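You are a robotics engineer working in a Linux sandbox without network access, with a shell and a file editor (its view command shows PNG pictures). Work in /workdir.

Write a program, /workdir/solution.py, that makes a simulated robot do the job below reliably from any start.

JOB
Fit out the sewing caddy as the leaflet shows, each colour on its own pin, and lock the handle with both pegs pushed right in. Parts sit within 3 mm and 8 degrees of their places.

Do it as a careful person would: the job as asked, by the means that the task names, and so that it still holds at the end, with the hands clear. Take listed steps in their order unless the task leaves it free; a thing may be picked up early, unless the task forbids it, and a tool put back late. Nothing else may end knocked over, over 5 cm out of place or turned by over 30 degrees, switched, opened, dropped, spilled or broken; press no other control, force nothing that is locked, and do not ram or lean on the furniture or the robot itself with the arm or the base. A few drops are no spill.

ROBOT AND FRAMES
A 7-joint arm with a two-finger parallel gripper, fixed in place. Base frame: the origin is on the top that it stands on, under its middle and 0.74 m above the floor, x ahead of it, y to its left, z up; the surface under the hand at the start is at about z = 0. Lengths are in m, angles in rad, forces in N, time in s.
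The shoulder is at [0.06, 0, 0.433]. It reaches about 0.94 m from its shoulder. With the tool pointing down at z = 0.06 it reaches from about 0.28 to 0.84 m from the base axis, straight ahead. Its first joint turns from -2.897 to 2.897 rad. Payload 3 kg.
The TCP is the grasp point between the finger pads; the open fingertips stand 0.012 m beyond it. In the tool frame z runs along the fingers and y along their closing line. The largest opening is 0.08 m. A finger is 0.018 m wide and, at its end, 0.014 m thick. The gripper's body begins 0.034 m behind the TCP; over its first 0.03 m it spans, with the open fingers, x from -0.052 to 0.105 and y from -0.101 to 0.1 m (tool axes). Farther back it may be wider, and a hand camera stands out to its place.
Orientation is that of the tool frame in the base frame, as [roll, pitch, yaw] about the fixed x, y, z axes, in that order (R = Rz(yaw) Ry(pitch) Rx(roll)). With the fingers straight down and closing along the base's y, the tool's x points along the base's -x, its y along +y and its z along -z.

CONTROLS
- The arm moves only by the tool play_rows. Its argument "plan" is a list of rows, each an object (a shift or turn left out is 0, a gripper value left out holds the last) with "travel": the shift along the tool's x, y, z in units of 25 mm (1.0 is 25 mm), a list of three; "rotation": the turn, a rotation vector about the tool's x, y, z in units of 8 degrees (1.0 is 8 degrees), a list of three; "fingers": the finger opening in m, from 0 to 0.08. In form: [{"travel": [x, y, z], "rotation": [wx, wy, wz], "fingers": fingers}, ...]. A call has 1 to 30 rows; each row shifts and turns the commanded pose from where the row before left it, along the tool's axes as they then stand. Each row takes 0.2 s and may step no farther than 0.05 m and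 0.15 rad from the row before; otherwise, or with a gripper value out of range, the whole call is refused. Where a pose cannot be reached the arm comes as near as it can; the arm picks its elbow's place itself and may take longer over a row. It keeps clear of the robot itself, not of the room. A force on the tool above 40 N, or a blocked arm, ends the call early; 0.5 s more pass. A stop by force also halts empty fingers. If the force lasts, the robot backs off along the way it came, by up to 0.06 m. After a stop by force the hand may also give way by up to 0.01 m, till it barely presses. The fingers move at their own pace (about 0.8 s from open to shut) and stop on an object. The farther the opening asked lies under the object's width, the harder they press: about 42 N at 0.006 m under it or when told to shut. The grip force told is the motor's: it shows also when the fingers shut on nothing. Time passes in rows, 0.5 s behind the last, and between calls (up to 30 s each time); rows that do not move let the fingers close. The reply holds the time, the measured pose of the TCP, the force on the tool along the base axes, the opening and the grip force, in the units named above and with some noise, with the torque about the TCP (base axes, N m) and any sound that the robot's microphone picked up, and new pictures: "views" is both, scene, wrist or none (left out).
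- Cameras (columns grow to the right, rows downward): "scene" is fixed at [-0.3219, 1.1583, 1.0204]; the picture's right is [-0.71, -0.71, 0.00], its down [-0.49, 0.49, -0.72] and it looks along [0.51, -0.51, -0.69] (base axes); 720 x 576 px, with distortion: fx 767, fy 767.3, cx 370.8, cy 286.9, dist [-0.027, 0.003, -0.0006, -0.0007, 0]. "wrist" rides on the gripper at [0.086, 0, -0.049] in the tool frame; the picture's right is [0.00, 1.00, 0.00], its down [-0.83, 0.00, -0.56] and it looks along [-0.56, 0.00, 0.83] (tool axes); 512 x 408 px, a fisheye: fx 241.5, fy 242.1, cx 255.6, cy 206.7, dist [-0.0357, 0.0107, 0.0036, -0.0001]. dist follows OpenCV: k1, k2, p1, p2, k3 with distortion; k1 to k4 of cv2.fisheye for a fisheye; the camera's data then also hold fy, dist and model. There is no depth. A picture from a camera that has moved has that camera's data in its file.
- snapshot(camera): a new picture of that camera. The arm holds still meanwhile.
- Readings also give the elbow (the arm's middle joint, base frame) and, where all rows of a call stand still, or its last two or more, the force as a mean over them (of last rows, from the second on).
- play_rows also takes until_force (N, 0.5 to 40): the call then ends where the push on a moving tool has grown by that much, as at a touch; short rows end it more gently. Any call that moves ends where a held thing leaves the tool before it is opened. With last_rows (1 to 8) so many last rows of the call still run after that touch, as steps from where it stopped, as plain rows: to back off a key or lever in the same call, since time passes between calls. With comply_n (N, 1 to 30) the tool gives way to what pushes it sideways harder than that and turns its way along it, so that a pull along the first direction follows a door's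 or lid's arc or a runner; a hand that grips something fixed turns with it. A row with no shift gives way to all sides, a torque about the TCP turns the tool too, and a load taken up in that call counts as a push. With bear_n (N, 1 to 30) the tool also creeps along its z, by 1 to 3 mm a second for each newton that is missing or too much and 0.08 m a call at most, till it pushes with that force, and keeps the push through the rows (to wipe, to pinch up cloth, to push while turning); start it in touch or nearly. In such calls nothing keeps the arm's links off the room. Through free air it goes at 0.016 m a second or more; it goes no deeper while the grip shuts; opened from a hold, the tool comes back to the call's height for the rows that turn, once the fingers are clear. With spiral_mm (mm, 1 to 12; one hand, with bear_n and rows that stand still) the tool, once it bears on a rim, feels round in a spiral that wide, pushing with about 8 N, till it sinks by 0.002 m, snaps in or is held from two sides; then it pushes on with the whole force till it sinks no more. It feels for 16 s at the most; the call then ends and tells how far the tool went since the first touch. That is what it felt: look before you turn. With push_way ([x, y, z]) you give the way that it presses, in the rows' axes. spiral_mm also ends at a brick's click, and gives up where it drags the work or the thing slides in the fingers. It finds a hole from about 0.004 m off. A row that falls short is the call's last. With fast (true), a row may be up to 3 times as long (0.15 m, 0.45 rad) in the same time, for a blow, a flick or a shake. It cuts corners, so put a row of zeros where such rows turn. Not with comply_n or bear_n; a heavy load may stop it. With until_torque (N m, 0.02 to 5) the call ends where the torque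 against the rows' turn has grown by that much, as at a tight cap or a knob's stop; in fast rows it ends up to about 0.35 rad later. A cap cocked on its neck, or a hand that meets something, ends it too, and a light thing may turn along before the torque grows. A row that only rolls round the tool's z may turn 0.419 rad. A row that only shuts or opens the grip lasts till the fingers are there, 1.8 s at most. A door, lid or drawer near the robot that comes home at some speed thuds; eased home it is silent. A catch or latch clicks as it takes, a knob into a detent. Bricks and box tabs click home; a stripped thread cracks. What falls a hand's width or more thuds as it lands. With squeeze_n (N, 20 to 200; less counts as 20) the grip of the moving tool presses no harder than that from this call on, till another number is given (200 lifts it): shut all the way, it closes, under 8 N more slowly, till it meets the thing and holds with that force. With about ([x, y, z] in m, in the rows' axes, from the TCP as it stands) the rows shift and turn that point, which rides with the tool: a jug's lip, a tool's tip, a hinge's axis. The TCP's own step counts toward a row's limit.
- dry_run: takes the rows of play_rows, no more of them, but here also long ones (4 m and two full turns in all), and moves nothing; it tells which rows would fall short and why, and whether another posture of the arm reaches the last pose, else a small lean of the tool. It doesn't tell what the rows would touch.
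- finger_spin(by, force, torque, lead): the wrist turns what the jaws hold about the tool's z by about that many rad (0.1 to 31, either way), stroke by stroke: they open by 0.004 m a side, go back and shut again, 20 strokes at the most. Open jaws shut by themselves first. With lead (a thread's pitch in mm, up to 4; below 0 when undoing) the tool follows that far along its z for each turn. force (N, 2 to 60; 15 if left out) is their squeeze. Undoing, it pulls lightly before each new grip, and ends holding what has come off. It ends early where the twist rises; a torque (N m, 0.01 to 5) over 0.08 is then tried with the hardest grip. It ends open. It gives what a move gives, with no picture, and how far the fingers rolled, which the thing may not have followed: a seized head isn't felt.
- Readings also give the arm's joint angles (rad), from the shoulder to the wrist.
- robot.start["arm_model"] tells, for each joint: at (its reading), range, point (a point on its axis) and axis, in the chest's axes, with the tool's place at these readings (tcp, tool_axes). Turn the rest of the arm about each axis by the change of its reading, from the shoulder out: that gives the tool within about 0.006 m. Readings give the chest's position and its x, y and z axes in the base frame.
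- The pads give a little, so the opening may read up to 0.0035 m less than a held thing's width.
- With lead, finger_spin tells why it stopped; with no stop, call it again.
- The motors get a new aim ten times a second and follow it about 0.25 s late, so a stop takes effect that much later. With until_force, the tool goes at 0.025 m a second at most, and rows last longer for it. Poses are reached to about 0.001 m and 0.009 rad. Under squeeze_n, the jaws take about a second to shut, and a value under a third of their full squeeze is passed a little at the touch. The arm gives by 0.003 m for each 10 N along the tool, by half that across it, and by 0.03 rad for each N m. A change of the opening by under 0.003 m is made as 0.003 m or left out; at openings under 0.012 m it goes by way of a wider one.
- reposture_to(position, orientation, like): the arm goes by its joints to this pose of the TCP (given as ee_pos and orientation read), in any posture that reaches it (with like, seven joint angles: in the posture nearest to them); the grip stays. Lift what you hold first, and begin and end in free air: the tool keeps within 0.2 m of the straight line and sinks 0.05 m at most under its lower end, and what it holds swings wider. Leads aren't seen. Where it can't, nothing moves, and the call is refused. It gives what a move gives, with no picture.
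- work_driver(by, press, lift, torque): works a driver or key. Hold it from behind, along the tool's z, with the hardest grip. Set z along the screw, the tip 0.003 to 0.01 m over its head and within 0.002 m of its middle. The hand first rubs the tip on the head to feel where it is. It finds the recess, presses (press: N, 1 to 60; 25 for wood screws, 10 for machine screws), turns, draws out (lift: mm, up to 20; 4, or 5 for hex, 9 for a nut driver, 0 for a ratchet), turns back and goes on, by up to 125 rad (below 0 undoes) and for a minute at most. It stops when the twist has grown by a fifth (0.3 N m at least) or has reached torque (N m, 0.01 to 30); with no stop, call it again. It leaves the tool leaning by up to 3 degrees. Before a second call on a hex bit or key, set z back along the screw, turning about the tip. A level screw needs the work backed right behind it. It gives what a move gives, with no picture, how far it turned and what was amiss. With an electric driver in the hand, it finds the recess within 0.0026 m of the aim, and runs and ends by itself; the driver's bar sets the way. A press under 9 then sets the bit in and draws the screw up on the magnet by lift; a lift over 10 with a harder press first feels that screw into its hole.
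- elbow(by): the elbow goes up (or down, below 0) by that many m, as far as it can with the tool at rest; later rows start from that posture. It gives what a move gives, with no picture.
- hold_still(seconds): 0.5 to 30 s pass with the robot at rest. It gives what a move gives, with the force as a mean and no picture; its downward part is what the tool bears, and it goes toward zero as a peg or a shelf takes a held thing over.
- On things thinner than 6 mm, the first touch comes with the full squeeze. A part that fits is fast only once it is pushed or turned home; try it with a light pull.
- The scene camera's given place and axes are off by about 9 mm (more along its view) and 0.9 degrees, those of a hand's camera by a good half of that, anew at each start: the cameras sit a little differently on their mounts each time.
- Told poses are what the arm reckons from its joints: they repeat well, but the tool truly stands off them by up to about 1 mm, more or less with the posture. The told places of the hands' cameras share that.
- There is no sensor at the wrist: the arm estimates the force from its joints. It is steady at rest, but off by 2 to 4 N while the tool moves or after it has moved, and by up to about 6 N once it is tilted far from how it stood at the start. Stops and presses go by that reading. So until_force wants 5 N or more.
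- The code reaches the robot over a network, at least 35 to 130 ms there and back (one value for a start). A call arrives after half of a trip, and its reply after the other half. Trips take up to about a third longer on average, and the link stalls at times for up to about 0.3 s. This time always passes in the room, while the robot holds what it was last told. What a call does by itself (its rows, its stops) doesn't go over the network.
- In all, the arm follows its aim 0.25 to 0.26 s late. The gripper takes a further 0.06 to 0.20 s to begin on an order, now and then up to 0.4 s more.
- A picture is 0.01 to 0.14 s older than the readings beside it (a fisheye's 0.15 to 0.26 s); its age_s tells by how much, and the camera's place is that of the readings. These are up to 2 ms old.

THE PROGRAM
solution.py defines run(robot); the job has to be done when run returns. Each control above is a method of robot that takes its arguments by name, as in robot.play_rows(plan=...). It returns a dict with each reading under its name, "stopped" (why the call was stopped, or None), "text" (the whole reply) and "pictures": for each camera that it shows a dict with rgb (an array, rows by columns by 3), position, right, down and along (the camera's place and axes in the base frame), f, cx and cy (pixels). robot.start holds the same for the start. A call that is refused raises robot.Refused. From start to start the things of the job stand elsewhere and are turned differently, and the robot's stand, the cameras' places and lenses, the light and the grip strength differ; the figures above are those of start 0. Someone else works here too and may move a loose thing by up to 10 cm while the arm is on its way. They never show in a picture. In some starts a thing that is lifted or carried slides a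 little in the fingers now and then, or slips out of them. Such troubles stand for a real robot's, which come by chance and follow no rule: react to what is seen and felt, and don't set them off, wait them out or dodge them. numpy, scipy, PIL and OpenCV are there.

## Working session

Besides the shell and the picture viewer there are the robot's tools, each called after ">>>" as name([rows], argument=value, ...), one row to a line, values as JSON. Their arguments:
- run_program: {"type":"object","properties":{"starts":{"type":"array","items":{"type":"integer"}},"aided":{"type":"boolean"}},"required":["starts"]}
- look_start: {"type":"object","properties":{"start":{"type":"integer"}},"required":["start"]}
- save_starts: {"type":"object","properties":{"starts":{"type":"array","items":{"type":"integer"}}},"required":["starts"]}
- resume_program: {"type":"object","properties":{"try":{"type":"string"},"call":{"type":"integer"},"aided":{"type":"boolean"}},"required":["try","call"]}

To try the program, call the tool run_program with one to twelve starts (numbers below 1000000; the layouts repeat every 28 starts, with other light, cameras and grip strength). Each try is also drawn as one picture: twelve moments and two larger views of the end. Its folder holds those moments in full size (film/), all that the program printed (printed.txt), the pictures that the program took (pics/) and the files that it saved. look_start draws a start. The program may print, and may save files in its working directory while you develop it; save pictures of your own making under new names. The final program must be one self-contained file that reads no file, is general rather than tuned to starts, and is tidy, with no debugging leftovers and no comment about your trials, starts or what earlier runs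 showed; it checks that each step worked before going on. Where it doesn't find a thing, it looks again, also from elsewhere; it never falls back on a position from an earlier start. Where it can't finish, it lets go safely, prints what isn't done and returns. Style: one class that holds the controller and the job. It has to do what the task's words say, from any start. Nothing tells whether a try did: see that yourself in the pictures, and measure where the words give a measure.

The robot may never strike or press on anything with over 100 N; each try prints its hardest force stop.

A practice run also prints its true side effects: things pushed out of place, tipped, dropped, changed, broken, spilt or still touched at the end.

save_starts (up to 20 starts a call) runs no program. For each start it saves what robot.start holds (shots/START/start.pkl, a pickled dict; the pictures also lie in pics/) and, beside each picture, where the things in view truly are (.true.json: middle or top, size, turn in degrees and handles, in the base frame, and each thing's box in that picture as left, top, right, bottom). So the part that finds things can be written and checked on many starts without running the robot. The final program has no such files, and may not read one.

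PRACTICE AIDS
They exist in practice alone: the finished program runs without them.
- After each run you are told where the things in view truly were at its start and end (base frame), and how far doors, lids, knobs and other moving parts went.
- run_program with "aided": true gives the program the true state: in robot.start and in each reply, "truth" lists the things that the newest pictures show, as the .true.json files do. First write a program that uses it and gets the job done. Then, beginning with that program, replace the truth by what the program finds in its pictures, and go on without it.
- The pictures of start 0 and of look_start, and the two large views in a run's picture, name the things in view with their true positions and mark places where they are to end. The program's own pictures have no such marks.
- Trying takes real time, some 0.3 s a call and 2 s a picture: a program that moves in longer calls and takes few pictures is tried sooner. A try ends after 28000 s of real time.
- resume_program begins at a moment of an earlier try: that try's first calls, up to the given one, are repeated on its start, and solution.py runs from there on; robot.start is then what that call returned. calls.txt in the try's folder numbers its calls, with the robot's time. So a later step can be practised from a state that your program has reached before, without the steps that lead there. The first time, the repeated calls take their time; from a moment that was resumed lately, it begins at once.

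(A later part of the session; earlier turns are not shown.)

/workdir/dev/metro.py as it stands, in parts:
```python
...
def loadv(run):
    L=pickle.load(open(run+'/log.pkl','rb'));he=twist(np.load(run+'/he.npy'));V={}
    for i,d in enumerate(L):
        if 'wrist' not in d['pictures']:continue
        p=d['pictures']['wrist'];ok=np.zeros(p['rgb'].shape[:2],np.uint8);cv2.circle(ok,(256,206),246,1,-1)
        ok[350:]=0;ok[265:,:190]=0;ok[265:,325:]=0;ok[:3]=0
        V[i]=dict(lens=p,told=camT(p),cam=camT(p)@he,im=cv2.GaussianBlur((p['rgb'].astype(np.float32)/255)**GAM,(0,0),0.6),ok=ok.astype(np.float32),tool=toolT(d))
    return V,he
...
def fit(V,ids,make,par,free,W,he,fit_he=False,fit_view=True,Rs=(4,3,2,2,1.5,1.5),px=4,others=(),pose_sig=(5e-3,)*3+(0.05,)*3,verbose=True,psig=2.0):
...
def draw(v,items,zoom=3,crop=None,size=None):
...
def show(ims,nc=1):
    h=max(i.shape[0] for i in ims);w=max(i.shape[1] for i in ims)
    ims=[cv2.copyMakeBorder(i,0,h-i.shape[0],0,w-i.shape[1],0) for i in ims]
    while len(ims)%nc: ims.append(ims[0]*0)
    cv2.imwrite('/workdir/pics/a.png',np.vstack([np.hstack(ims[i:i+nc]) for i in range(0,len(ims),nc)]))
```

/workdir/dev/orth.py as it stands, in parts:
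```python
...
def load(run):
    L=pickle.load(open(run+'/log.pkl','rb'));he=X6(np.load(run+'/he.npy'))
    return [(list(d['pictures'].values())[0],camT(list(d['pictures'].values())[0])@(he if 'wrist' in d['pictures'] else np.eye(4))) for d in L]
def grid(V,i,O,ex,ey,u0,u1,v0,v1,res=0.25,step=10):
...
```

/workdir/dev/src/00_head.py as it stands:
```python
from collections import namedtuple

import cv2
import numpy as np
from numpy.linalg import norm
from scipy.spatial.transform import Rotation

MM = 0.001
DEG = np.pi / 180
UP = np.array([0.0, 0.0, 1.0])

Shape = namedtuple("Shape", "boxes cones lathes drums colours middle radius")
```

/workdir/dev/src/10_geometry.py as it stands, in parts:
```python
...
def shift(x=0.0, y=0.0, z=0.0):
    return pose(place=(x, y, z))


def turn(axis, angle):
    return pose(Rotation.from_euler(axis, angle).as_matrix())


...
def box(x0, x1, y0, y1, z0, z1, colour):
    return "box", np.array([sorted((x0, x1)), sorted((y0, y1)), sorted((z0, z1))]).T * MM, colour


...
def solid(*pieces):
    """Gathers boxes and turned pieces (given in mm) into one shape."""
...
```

View /workdir/pics/a.png

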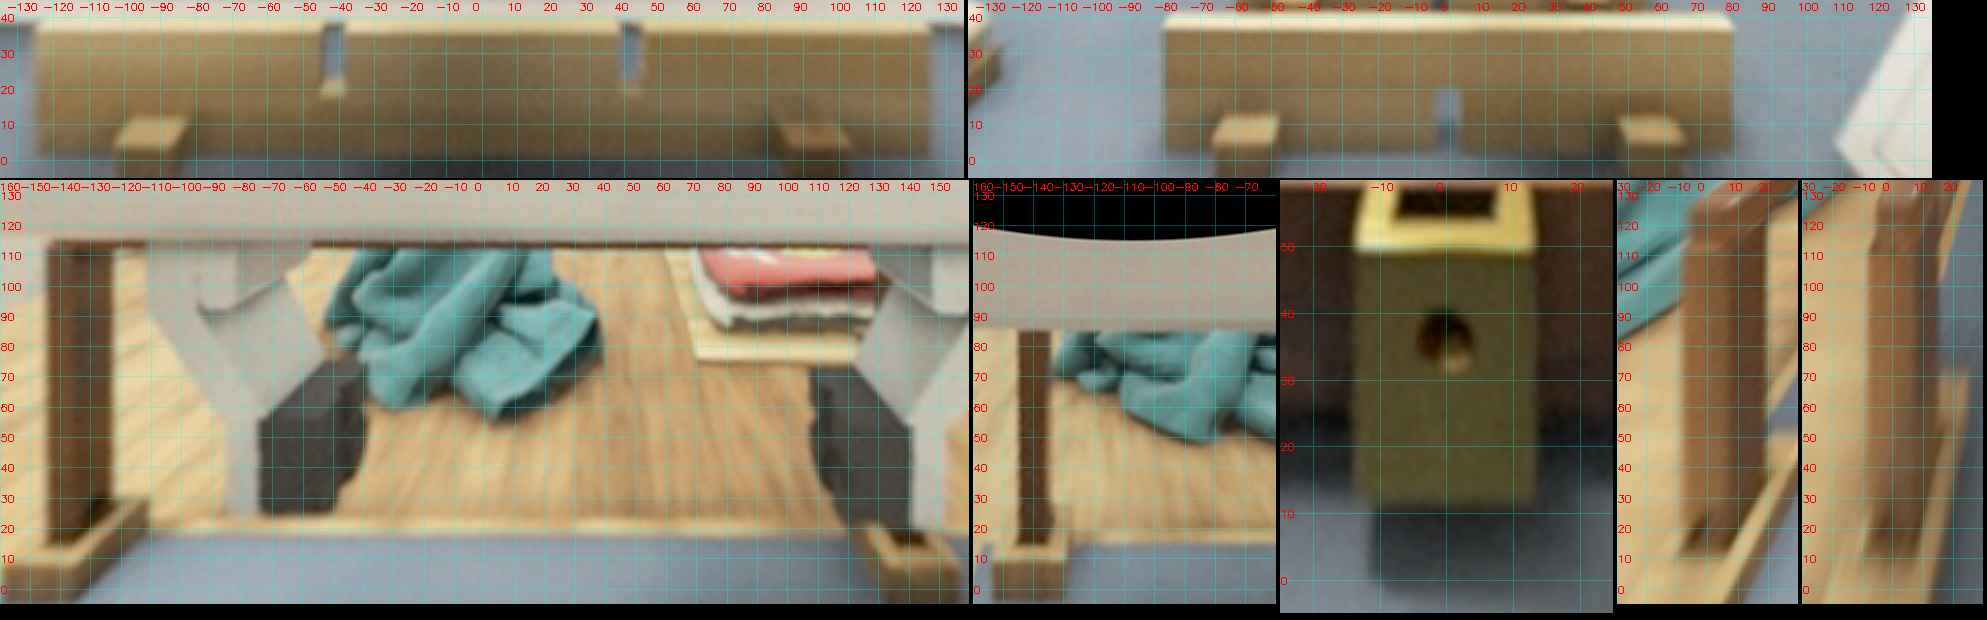

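```bash
cd /workdir/dev; export OMP_NUM_THREADS=1 OPENBLAS_NUM_THREADS=1; cat > m_div.py <<'E'
from metro import *
import orth
from types import SimpleNamespace as NS
V,he=loadv('/workdir/runs/007_start13')
he=pickle.load(open('/workdir/dev/caddy_fit.pkl','rb'))[2]
for v in V.values(): v['told']=shift(z=0.0025)@v['told']
def longd(p):
    p=NS(**p);return solid(box(-p.l,-42-p.n,-p.t,p.t,0,p.h,'a'),box(-42+p.n,42-p.n,-p.t,p.t,0,p.h,'a'),box(42+p.n,p.l,-p.t,p.t,0,p.h,'a'),box(42-p.n,42+p.n,-p.t,p.t,0,p.d,'a'),box(-42-p.n,-42+p.n,-p.t,p.t,0,p.d,'a'))
def crossd(p):
    p=NS(**p);return solid(box(-p.l,p.l,-p.t,p.t,p.d,p.h,'a'),box(-p.l,-p.n,-p.t,p.t,0,p.d,'a'),box(p.n,p.l,-p.t,p.t,0,p.d,'a'))
def handle(p):
    p=NS(**p);return solid(box(-p.l,p.l,-p.w,p.w,p.d,p.h,'a'),box(-p.l,-p.i,-p.t,p.t,10,p.d,'a'),box(p.i,p.l,-p.t,p.t,10,p.d,'a'))
ims=[];fix=(3e-3,3e-3,1e-5,1e-5,1e-5,0.02)
for make,par,W,ids in ((longd,dict(l=125.5,t=3,h=36,n=3.3,d=18),shift(.4325,.501,.009)@turn('z',-89.3*DEG),[3,4,5,9,11,12,13,14,25,27,28,29]),
    (crossd,dict(l=80.5,t=3,h=36,n=3.3,d=18),shift(.3705,.715,.009)@turn('z',0.7*DEG),[3,5,18,19,20,21,22,23,24,25,26]),
    (handle,dict(l=145.5,i=135.5,t=8,w=8,h=126,d=110),shift(.3235,.838,.009)@turn('z',0.7*DEG),[3,10,11,12,13,14,15,16,18,19,20,21,22,23,24,25,41,42])):
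    _,W,_,_=fit(V,ids,make,par,[],W,he,False,False,Rs=(5,3),pose_sig=fix,verbose=False,px=2.5)
    par,W,_,_=fit(V,ids,make,par,list(par),W,he,False,True,Rs=(4,3,3,2,2),pose_sig=fix,px=2.5)
ims+=[draw(V[i],[(make(par),W)],2,size=480) for i in (15,23,24)]
W={i:(v['lens'],v['told']@he) for i,v in V.items()}
c=np.cos(0.8*DEG);s=np.sin(0.8*DEG);ex=np.array([c,s,0]);ey=np.array([-s,c,0])
ims.append(orth.grid(W,8,np.array([0.2773,0.4991,0.009])-0.09*ex,-ey,UP,60,160,-25,60,0.2))
show(ims,4)
E
python3 m_div.py
```

```text
med res 0.159 pose [433.08  501.219   9.012] [  0.     -0.    -89.413] he [-4.224 -1.615 -8.655 -0.208  0.274  0.118]
l=126.03(0.08) t=3.17(0.02) h=35.56(0.05) n=3.40(0.03) d=17.52(0.10)
med res 0.17 pose [370.794 715.821   9.047] [0.    0.    0.691] he [-4.224 -1.615 -8.655 -0.208  0.274  0.118]
l=80.97(0.09) t=3.20(0.02) h=35.16(0.07) n=3.38(0.06) d=17.21(0.10)
med res 0.227 pose [323.269 837.48    9.001] [-0.    -0.     0.565] he [-4.224 -1.615 -8.655 -0.208  0.274  0.118]
l=145.28(0.16) i=135.59(0.16) t=7.57(0.05) w=6.30(0.06) h=126.24(0.22) d=111.29(0.21)
```

View /workdir/pics/a.png

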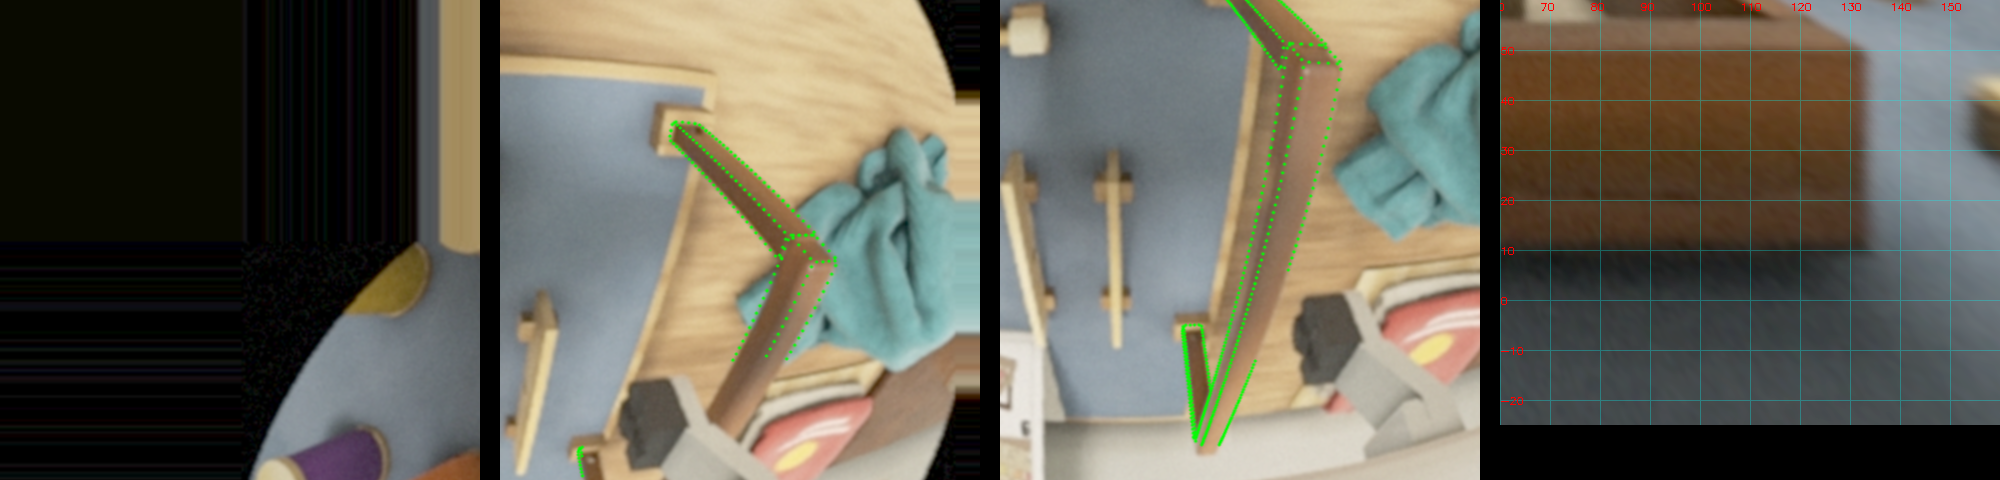

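```bash
cd /workdir; ls -la . dev dev/src runs
```

```text
.:
total 56
drwxr-xr-x  7 agent agent 4096 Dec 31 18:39 .
drwxr-xr-x 22 root  root  4096 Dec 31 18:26 ..
drwxr-xr-x  3 agent agent 4096 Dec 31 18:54 dev
-rw-r--r--  1 agent agent  344 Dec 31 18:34 mont.py
drwxr-xr-x  2 agent agent 4096 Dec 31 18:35 pics
drwxr-xr-x  7 agent agent 4096 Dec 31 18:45 runs
-rw-r--r--  1 agent agent  500 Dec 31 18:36 s3.py
drwxr-xr-x 34 agent agent 4096 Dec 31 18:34 shots
-rw-r--r--  1 agent agent 6502 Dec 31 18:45 solution.py
drwxr-xr-x  3 agent agent 4096 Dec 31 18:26 start0
-rw-r--r--  1 agent agent  726 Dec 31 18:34 survey.py
-rw-r--r--  1 agent agent  568 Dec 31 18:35 survey2.py

dev:
total 72
drwxr-xr-x 3 agent agent 4096 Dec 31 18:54 .
drwxr-xr-x 7 agent agent 4096 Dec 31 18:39 ..
-rw-r--r-- 1 agent agent 1889 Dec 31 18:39 ba.py
-rw-r--r-- 1 agent agent 1585 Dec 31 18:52 caddy_fit.pkl
-rw-r--r-- 1 agent agent 1886 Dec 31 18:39 cam.py
-rw-r--r-- 1 agent agent 4409 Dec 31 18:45 ex2.py
-rw-r--r-- 1 agent agent 2045 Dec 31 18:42 exbase.py
-rw-r--r-- 1 agent agent 1790 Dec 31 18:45 kin.py
-rw-r--r-- 1 agent agent 1995 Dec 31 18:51 m_caddy.py
-rw-r--r-- 1 agent agent 1699 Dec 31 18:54 m_div.py
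-rw-r--r-- 1 agent agent 1092 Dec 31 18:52 m_look.py
-rw-r--r-- 1 agent agent 1981 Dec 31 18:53 m_small.py
-rw-r--r-- 1 agent agent 5031 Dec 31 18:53 metro.py
-rw-r--r-- 1 agent agent  567 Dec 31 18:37 mont.py
-rw-r--r-- 1 agent agent 1740 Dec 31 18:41 orth.py
drwxr-xr-x 2 agent agent 4096 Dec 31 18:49 src

dev/src:
total 24
drwxr-xr-x 2 agent agent 4096 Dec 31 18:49 .
drwxr-xr-x 3 agent agent 4096 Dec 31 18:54 ..
-rw-r--r-- 1 agent agent  283 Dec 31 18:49 00_head.py
-rw-r--r-- 1 agent agent 9224 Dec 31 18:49 10_geometry.py

runs:
total 28
drwxr-xr-x 7 agent agent 4096 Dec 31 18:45 .
drwxr-xr-x 7 agent agent 4096 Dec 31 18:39 ..
drwxr-xr-x 3 agent agent 4096 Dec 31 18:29 002_start1
drwxr-xr-x 4 agent agent 4096 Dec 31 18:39 004_start0
drwxr-xr-x 4 agent agent 4096 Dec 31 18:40 005_start0
drwxr-xr-x 4 agent agent 4096 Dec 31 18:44 006_start13
drwxr-xr-x 4 agent agent 4096 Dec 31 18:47 007_start13
```

```bash
cd /workdir; cat dev/src/00_head.py dev/src/10_geometry.py; cat dev/metro.py
```

```text
from collections import namedtuple

import cv2
import numpy as np
from numpy.linalg import norm
from scipy.spatial.transform import Rotation

MM = 0.001
DEG = np.pi / 180
UP = np.array([0.0, 0.0, 1.0])

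Shape = namedtuple("Shape", "boxes cones lathes drums colours middle radius")


# ---------------------------------------------------------------- poses

def pose(rotation=np.eye(3), place=(0, 0, 0)):
    matrix = np.eye(4)
    matrix[:3, :3], matrix[:3, 3] = rotation, place
    return matrix


def shift(x=0.0, y=0.0, z=0.0):
    return pose(place=(x, y, z))


def turn(axis, angle):
    return pose(Rotation.from_euler(axis, angle).as_matrix())


def twist(vector):
    """The pose of a shift (first three numbers) and a rotation vector."""
    return pose(Rotation.from_rotvec(vector[3:]).as_matrix(), vector[:3])


def untwist(matrix):
    return np.r_[matrix[:3, 3], Rotation.from_matrix(matrix[:3, :3]).as_rotvec()]


def inverse(matrix):
    return pose(matrix[:3, :3].T, -matrix[:3, :3].T @ matrix[:3, 3])


def apply(matrix, points):
    return np.asarray(points) @ matrix[:3, :3].T + matrix[:3, 3]


def unit(vector):
    return vector / (norm(vector, axis=-1, keepdims=True) + 1e-12)


def along(axis, place):
    """A pose at the place with its z along the axis and its y level."""
    z = unit(np.asarray(axis, float))
    y = unit(np.cross(UP, z)) if abs(z[2]) < 0.99999 else np.array([0.0, 1.0, 0.0])
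    return pose(np.c_[np.cross(y, z), y, z], place)


def gap(one, other):
    """The distance and the angle between two poses."""
    step = untwist(inverse(one) @ other)
    return norm(step[:3]), norm(step[3:])


def blend(one, other, share):
    return one @ twist(untwist(inverse(one) @ other) * share)


def slant(axis, other=(0, 0, 1)):
    return np.arccos(np.clip(np.dot(axis, other), -1, 1))


# ---------------------------------------------------------------- shapes

def box(x0, x1, y0, y1, z0, z1, colour):
    return "box", np.array([sorted((x0, x1)), sorted((y0, y1)), sorted((z0, z1))]).T * MM, colour


def lathe(profile, x=0.0, y=0.0):
    """A turned piece: rows of radius, height and the colour up to that point."""
    return "lathe", np.array([(x, y) + row[:2] for row in profile]) * MM, [row[2] for row in profile[1:]]


def solid(*pieces):
    """Gathers boxes and turned pieces (given in mm) into one shape."""
    boxes = [piece for piece in pieces if piece[0] == "box"]
    lathes = [piece for piece in pieces if piece[0] == "lathe"]
    cones = [np.c_[rows[:-1], rows[1:, 2:]] for _, rows, _ in lathes]
    hulls = [corners for _, corners, _ in boxes]
    drums = [(*rows[0, :2], rows[:, 2].max(), rows[:, 3].min(), rows[:, 3].max()) for _, rows, _ in lathes]
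    ends = np.array(hulls + [[(x - r, y - r, z0), (x + r, y + r, z1)] for x, y, r, z0, z1 in drums])
    low, high = ends[:, 0].min(0), ends[:, 1].max(0)
    return Shape(np.array(hulls).reshape(-1, 2, 3), np.vstack(cones + [np.zeros((0, 6))]),
                 [piece[1:] for piece in lathes], np.array(drums).reshape(-1, 5),
                 [piece[2] for piece in boxes] + [colour for piece in lathes for colour in piece[2]],
                 (low + high) / 2, norm(high - low) / 2)


def cast(shape, where, eye, rays):
    """How far each ray from the eye goes till it meets the shape, and which face that is."""
    eye, rays = apply(inverse(where), eye), rays @ where[:3, :3]
    depth, face = np.full(len(rays), np.inf), np.full(len(rays), -1)
    aim = shape.middle - eye
    near = np.flatnonzero(norm(aim - rays * np.maximum(rays @ aim, 0)[:, None], axis=1) < shape.radius)
    if not len(near):
        return depth, face
    rays = np.where(np.abs(rays[near]) < 1e-4, 1e-4, rays[near])
    ends = (shape.boxes - eye)[None] / rays[:, None, None]
    enter, leave = ends.min(2).max(2), ends.max(2).min(2)
    hits = [np.where((enter < leave) & (enter > 0), enter, np.inf)]
    x, y, r0, z0, r1, z1 = shape.cones.T
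    t0, dt = (z0 - eye[2]) / rays[:, 2:], (z1 - z0) / rays[:, 2:]
    ax, ay = eye[0] - x + t0 * rays[:, :1], eye[1] - y + t0 * rays[:, 1:2]
    bx, by = dt * rays[:, :1], dt * rays[:, 1:2]
    a, b = bx * bx + by * by - (r1 - r0) ** 2, ax * bx + ay * by - r0 * (r1 - r0)
    with np.errstate(invalid="ignore", divide="ignore"):
        root = np.sqrt(b * b - a * (ax * ax + ay * ay - r0 * r0))
        share = np.array([(-b - root) / a, (-b + root) / a])
        t = t0 + share * dt
        hits.append(np.where((share >= 0) & (share <= 1) & (t > 0), t, np.inf).min(0))
    hits = np.hstack(hits)
    depth[near] = hits.min(1)
    face[near] = np.where(np.isfinite(depth[near]), hits.argmin(1), -1)
    return depth, face


def distance(shape, where, points):
    """Signed distance of the points from the shape, turned pieces counting as full drums."""
    points = apply(inverse(where), points)[..., None, :]
    out = np.abs(points - shape.boxes.mean(1)) - (shape.boxes[:, 1] - shape.boxes[:, 0]) / 2
    x, y, r, z0, z1 = shape.drums.T
    side = np.stack([np.hypot(points[..., 0] - x, points[..., 1] - y) - r,
                     np.abs(points[..., 2] - (z0 + z1) / 2) - (z1 - z0) / 2], -1)
    return np.concatenate([norm(np.maximum(d, 0), axis=-1) + np.minimum(d.max(-1), 0) for d in (out, side)], -1).min(-1)


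def spread(length, spacing):
    count = max(1, int(round(length / spacing)))
    return (np.arange(count)[:, None] + 0.5) / count


def outline(shape, where, eye, spacing):
    """Points and directions of the shape's creases and contours as seen from the eye (shape's frame)."""
    eye = apply(inverse(where), eye)
    points, tangents = [np.zeros((0, 3))], [np.zeros((0, 3))]

    def line(start, end):
        shares = spread(norm(end - start), spacing)
        points.append(start + shares * (end - start))
        tangents.append(np.tile(unit(end - start), (len(shares), 1)))

    for corners in shape.boxes:
        for axis in range(3):
            u, v = (axis + 1) % 3, (axis + 2) % 3
            for i, j in ((0, 0), (0, 1), (1, 0), (1, 1)):
                faces_eye = (eye[u] > corners[i, u]) == i or (eye[v] > corners[j, v]) == j
                if faces_eye and corners[1, axis] - corners[0, axis] > spacing / 2:
                    ends = corners.copy()
                    ends[:, u], ends[:, v] = corners[i, u], corners[j, v]
                    line(*ends)
    for rows, colours in shape.lathes:
        centre, r, z = np.r_[rows[0, :2], 0], rows[:, 2], rows[:, 3]
        away, bearing = np.hypot(*(eye - centre)[:2]) + 1e-9, np.arctan2(*(eye - centre)[1::-1])
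        steps = unit(np.c_[np.diff(r), np.diff(z)])
        for k, (dr, dz) in enumerate(steps):
            cosine = (r[k] + dr / dz * (eye[2] - z[k])) / away if dz > 0.01 else 2
            if abs(cosine) < 1 and np.hypot(r[k + 1] - r[k], z[k + 1] - z[k]) > spacing / 3:
                for angle in bearing + np.arccos(cosine) * np.array([1, -1]):
                    radial = np.array([np.cos(angle), np.sin(angle), 0])
                    line(centre + r[k] * radial + z[k] * UP, centre + r[k + 1] * radial + z[k + 1] * UP)
        for k in np.flatnonzero(r > 0):
            angles = 2 * np.pi * spread(2 * np.pi * r[k], spacing)[:, 0]
            before, after = max(k - 1, 0), min(k, len(steps) - 1)
            facing = [dz * (away * np.cos(angles - bearing) - r[k]) > dr * (eye[2] - z[k])
                      for dr, dz in steps[[before, after]]]
            crease = before == after or steps[before] @ steps[after] < 0.75 or colours[before] != colours[after]
            angles = angles[facing[0] | facing[1] if crease else facing[0] != facing[1]]
            points.append(centre + np.c_[r[k] * np.cos(angles), r[k] * np.sin(angles), z[k] + 0 * angles])
            tangents.append(np.c_[-np.sin(angles), np.cos(angles), 0 * angles])
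    return np.vstack(points), np.vstack(tangents)


# ---------------------------------------------------------------- lenses

def project(lens, camera, points):
    """Pixels of points for a camera at the given pose."""
    x, y, z = np.moveaxis((points - camera[:3, 3]) @ camera[:3, :3], -1, 0)
    k, radius = lens["dist"], np.hypot(x, y) + 1e-12
    if lens["model"] == "fisheye":
        angle = np.arctan2(radius, z)
        scale = angle * np.polyval([*k[3::-1], 1], angle * angle) / radius
    else:
        z = np.maximum(z, 0.3 * radius + 1e-6)
        scale = np.polyval([k[4], k[1], k[0], 1], (radius / z) ** 2) / z
    return np.stack([lens["cx"] + lens["f"] * scale * x, lens["cy"] + lens["fy"] * scale * y], -1)


def sight(lens, camera, pixels):
    """Unit rays through pixels for a camera at the given pose."""
    x, y = (pixels[..., 0] - lens["cx"]) / lens["f"], (pixels[..., 1] - lens["cy"]) / lens["fy"]
    k, fisheye = lens["dist"], lens["model"] == "fisheye"
    bent = true = np.hypot(x, y) + 1e-12
    for _ in range(6):
        true = bent / np.polyval([*k[3::-1], 1] if fisheye else [k[4], k[1], k[0], 1], true * true)
    angle = true if fisheye else np.arctan(true)
    return np.stack([np.sin(angle) * x / bent, np.sin(angle) * y / bent, np.cos(angle)], -1) @ camera[:3, :3].T


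def sample(image, pixels):
    """The image's values at any array of pixels."""
    flat = pixels.reshape(-1, 2).astype(np.float32)
    padded = np.resize(flat, (len(flat) // 1024 + 1, 1024, 2)) if len(flat) else np.zeros((1, 1, 2), np.float32)
    values = cv2.remap(image, padded, None, cv2.INTER_LINEAR)
    return values.reshape(-1, *image.shape[2:])[:len(flat)].reshape(pixels.shape[:-1] + image.shape[2:])


import sys,pickle;sys.path.insert(0,'/workdir/dev')
exec(open('/workdir/dev/src/00_head.py').read()+open('/workdir/dev/src/10_geometry.py').read())
from cam import camT,toolT
np.set_printoptions(precision=3,suppress=True,linewidth=200)
import os;GAM=float(os.environ.get('GAM',1.6))
def loadv(run):
    L=pickle.load(open(run+'/log.pkl','rb'));he=twist(np.load(run+'/he.npy'));V={}
    for i,d in enumerate(L):
        if 'wrist' not in d['pictures']:continue
        p=d['pictures']['wrist'];ok=np.zeros(p['rgb'].shape[:2],np.uint8);cv2.circle(ok,(256,206),246,1,-1)
        ok[350:]=0;ok[265:,:190]=0;ok[265:,325:]=0;ok[:3]=0
        V[i]=dict(lens=p,told=camT(p),cam=camT(p)@he,im=cv2.GaussianBlur((p['rgb'].astype(np.float32)/255)**GAM,(0,0),0.6),ok=ok.astype(np.float32),tool=toolT(d))
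    return V,he
def visible(v,shape,W,P,others=()):
    eye=v['cam'][:3,3];Pw=apply(W,P);d=norm(Pw-eye,axis=1);r=(Pw-eye)/d[:,None]
    ok=cast(shape,W,eye,r)[0]>d-0.0012
    for s,w in others: ok&=cast(s,w,eye,r)[0]>d-0.0012
    return ok&(sample(v['ok'],project(v['lens'],v['cam'],Pw))>0.99)
def match(v,Pw,Tw,R):
    uv=project(v['lens'],v['cam'],Pw);t=unit(project(v['lens'],v['cam'],Pw+1e-4*Tw)-uv);n=t[:,::-1]*[1,-1]
    s=np.arange(-R-1,R+1.01,0.5)
    pr=sum(sample(v['im'],uv[:,None]+s[None,:,None]*n[:,None]+k*t[:,None]) for k in (-1.2,0,1.2))/3
    pr=pr/(pr.mean((1,2),keepdims=True)+0.003)**(1-0.5/GAM)*0.5/GAM
    g=norm(pr[:,2:]-pr[:,:-2],axis=2);s=s[1:-1]
    pk=(g[:,1:-1]>=g[:,:-2])&(g[:,1:-1]>g[:,2:])
    sc=pk*g[:,1:-1]*np.exp(-0.5*(s[1:-1]/(R/2))**2);k=sc.argmax(1)+1;i=np.arange(len(k))
    a,b,c=g[i,k-1],g[i,k],g[i,k+1];off=s[k]+0.25*(a-c)/(a-2*b+c-1e-9)
    w=np.clip((b-0.012)/0.05,0,1)*(sc.max(1)>0)
    return uv+np.clip(off,-R-1,R+1)[:,None]*n,n,w
def fit(V,ids,make,par,free,W,he,fit_he=False,fit_view=True,Rs=(4,3,2,2,1.5,1.5),px=4,others=(),pose_sig=(5e-3,)*3+(0.05,)*3,verbose=True,psig=2.0):
    par=dict(par);p0=dict(par);dv={i:np.zeros(6) for i in ids};W0=W.copy()
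    nf=len(free);n=nf+12+6*len(ids)
    for R in Rs:
        shape=make(par);shapes=[make({**par,k:par[k]+1e-4}) for k in free]
        H=np.zeros((n,n));b=np.zeros(n);allr=[]
        for j,i in enumerate(ids):
            v=V[i];v['cam']=v['told']@he@twist(dv[i]);eye=v['cam'][:3,3]
            sp=px*norm(apply(W,shape.middle)-eye)/241
            P,T=outline(shape,W,eye,sp);ok=visible(v,shape,W,P,others)
            if ok.sum()<5:continue
            Pw=apply(W,P[ok]);m,nn,w=match(v,Pw,T[ok]@W[:3,:3].T,R)
            f=lambda cam,X:(project(v['lens'],cam,X)*nn).sum(1)
            f0=f(v['cam'],Pw);r=(m*nn).sum(1)-f0;J=np.zeros((len(r),n))
            for k,s in enumerate(shapes):
                Q=outline(s,W,eye,sp)[0]
                if len(Q)==len(P):J[:,k]=(f(v['cam'],apply(W,Q[ok]))-f0)/1e-4
            for k in range(6):
                e=twist(np.eye(6)[k]*1e-6)
                J[:,nf+k]=(f(v['cam'],apply(W@e,P[ok]))-f0)/1e-6
                J[:,nf+6+k]=J[:,nf+12+6*j+k]=(f(v['cam']@e,Pw)-f0)/1e-6
            allr.append(r[w>0.5]);w=w/(1+(r/(R/4))**2)/0.5**2
            H+=J.T@(J*w[:,None]);b+=J.T@(w*r)
        sig=np.r_[[psig]*nf,pose_sig,[1e-2 if fit_he else 1e-7]*6,([3e-4]*3+[1e-3]*3 if fit_view else [1e-7]*6)*len(ids)]
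        cur=np.r_[[par[k]-p0[k] for k in free],untwist(inverse(W0)@W),np.zeros(6),np.concatenate([dv[i] for i in ids])]
        H+=np.diag(sig**-2.);b-=cur/sig**2
        d=np.linalg.solve(H,b)
        for k,x in zip(free,d):par[k]+=x
        W=W@twist(d[nf:nf+6]);he=he@twist(d[nf+6:nf+12])
        for j,i in enumerate(ids):dv[i]+=d[nf+12+6*j:nf+18+6*j]
    sd=np.sqrt(np.diag(np.linalg.inv(H)))
    if verbose:
        print('med res',np.median(np.abs(np.concatenate(allr))).round(3),'pose',W[:3,3]*1e3,np.degrees(Rotation.from_matrix(W[:3,:3]).as_euler('xyz')),'he',untwist(he)*[1e3,1e3,1e3,57.3,57.3,57.3])
        print(' '.join('%s=%.2f(%.2f)'%(k,par[k],s) for k,s in zip(free,sd)))
    for i in ids:V[i]['cam']=V[i]['told']@he@twist(dv[i])
    return par,W,he,dv
def draw(v,items,zoom=3,crop=None,size=None):
    im=cv2.resize((255*(v['lens']['rgb']/255.)**0.6).astype(np.uint8)[:,:,::-1],None,fx=zoom,fy=zoom,interpolation=cv2.INTER_CUBIC);U=[]
    for shape,W in items:
        P,T=outline(shape,W,v['cam'][:3,3],3*norm(apply(W,shape.middle)-v['cam'][:3,3])/241);ok=visible(v,shape,W,P,items)
        uv=project(v['lens'],v['cam'],apply(W,P[ok]));U.append(uv)
        for u in uv:cv2.circle(im,tuple(np.round(((u+0.5)*zoom-0.5)*4).astype(int)),4,(0,255,0),-1,cv2.LINE_AA,2)
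    if size:
        c=np.round(np.vstack(U).mean(0)*zoom).astype(int) if len(np.vstack(U)) else (0,0)
        return cv2.getRectSubPix(im,(size,size),(float(c[0]),float(c[1])))
    return im
def show(ims,nc=1):
    h=max(i.shape[0] for i in ims);w=max(i.shape[1] for i in ims)
    ims=[cv2.copyMakeBorder(i,0,h-i.shape[0],0,w-i.shape[1],0) for i in ims]
    while len(ims)%nc: ims.append(ims[0]*0)
    cv2.imwrite('/workdir/pics/a.png',np.vstack([np.hstack(ims[i:i+nc]) for i in range(0,len(ims),nc)]))
```

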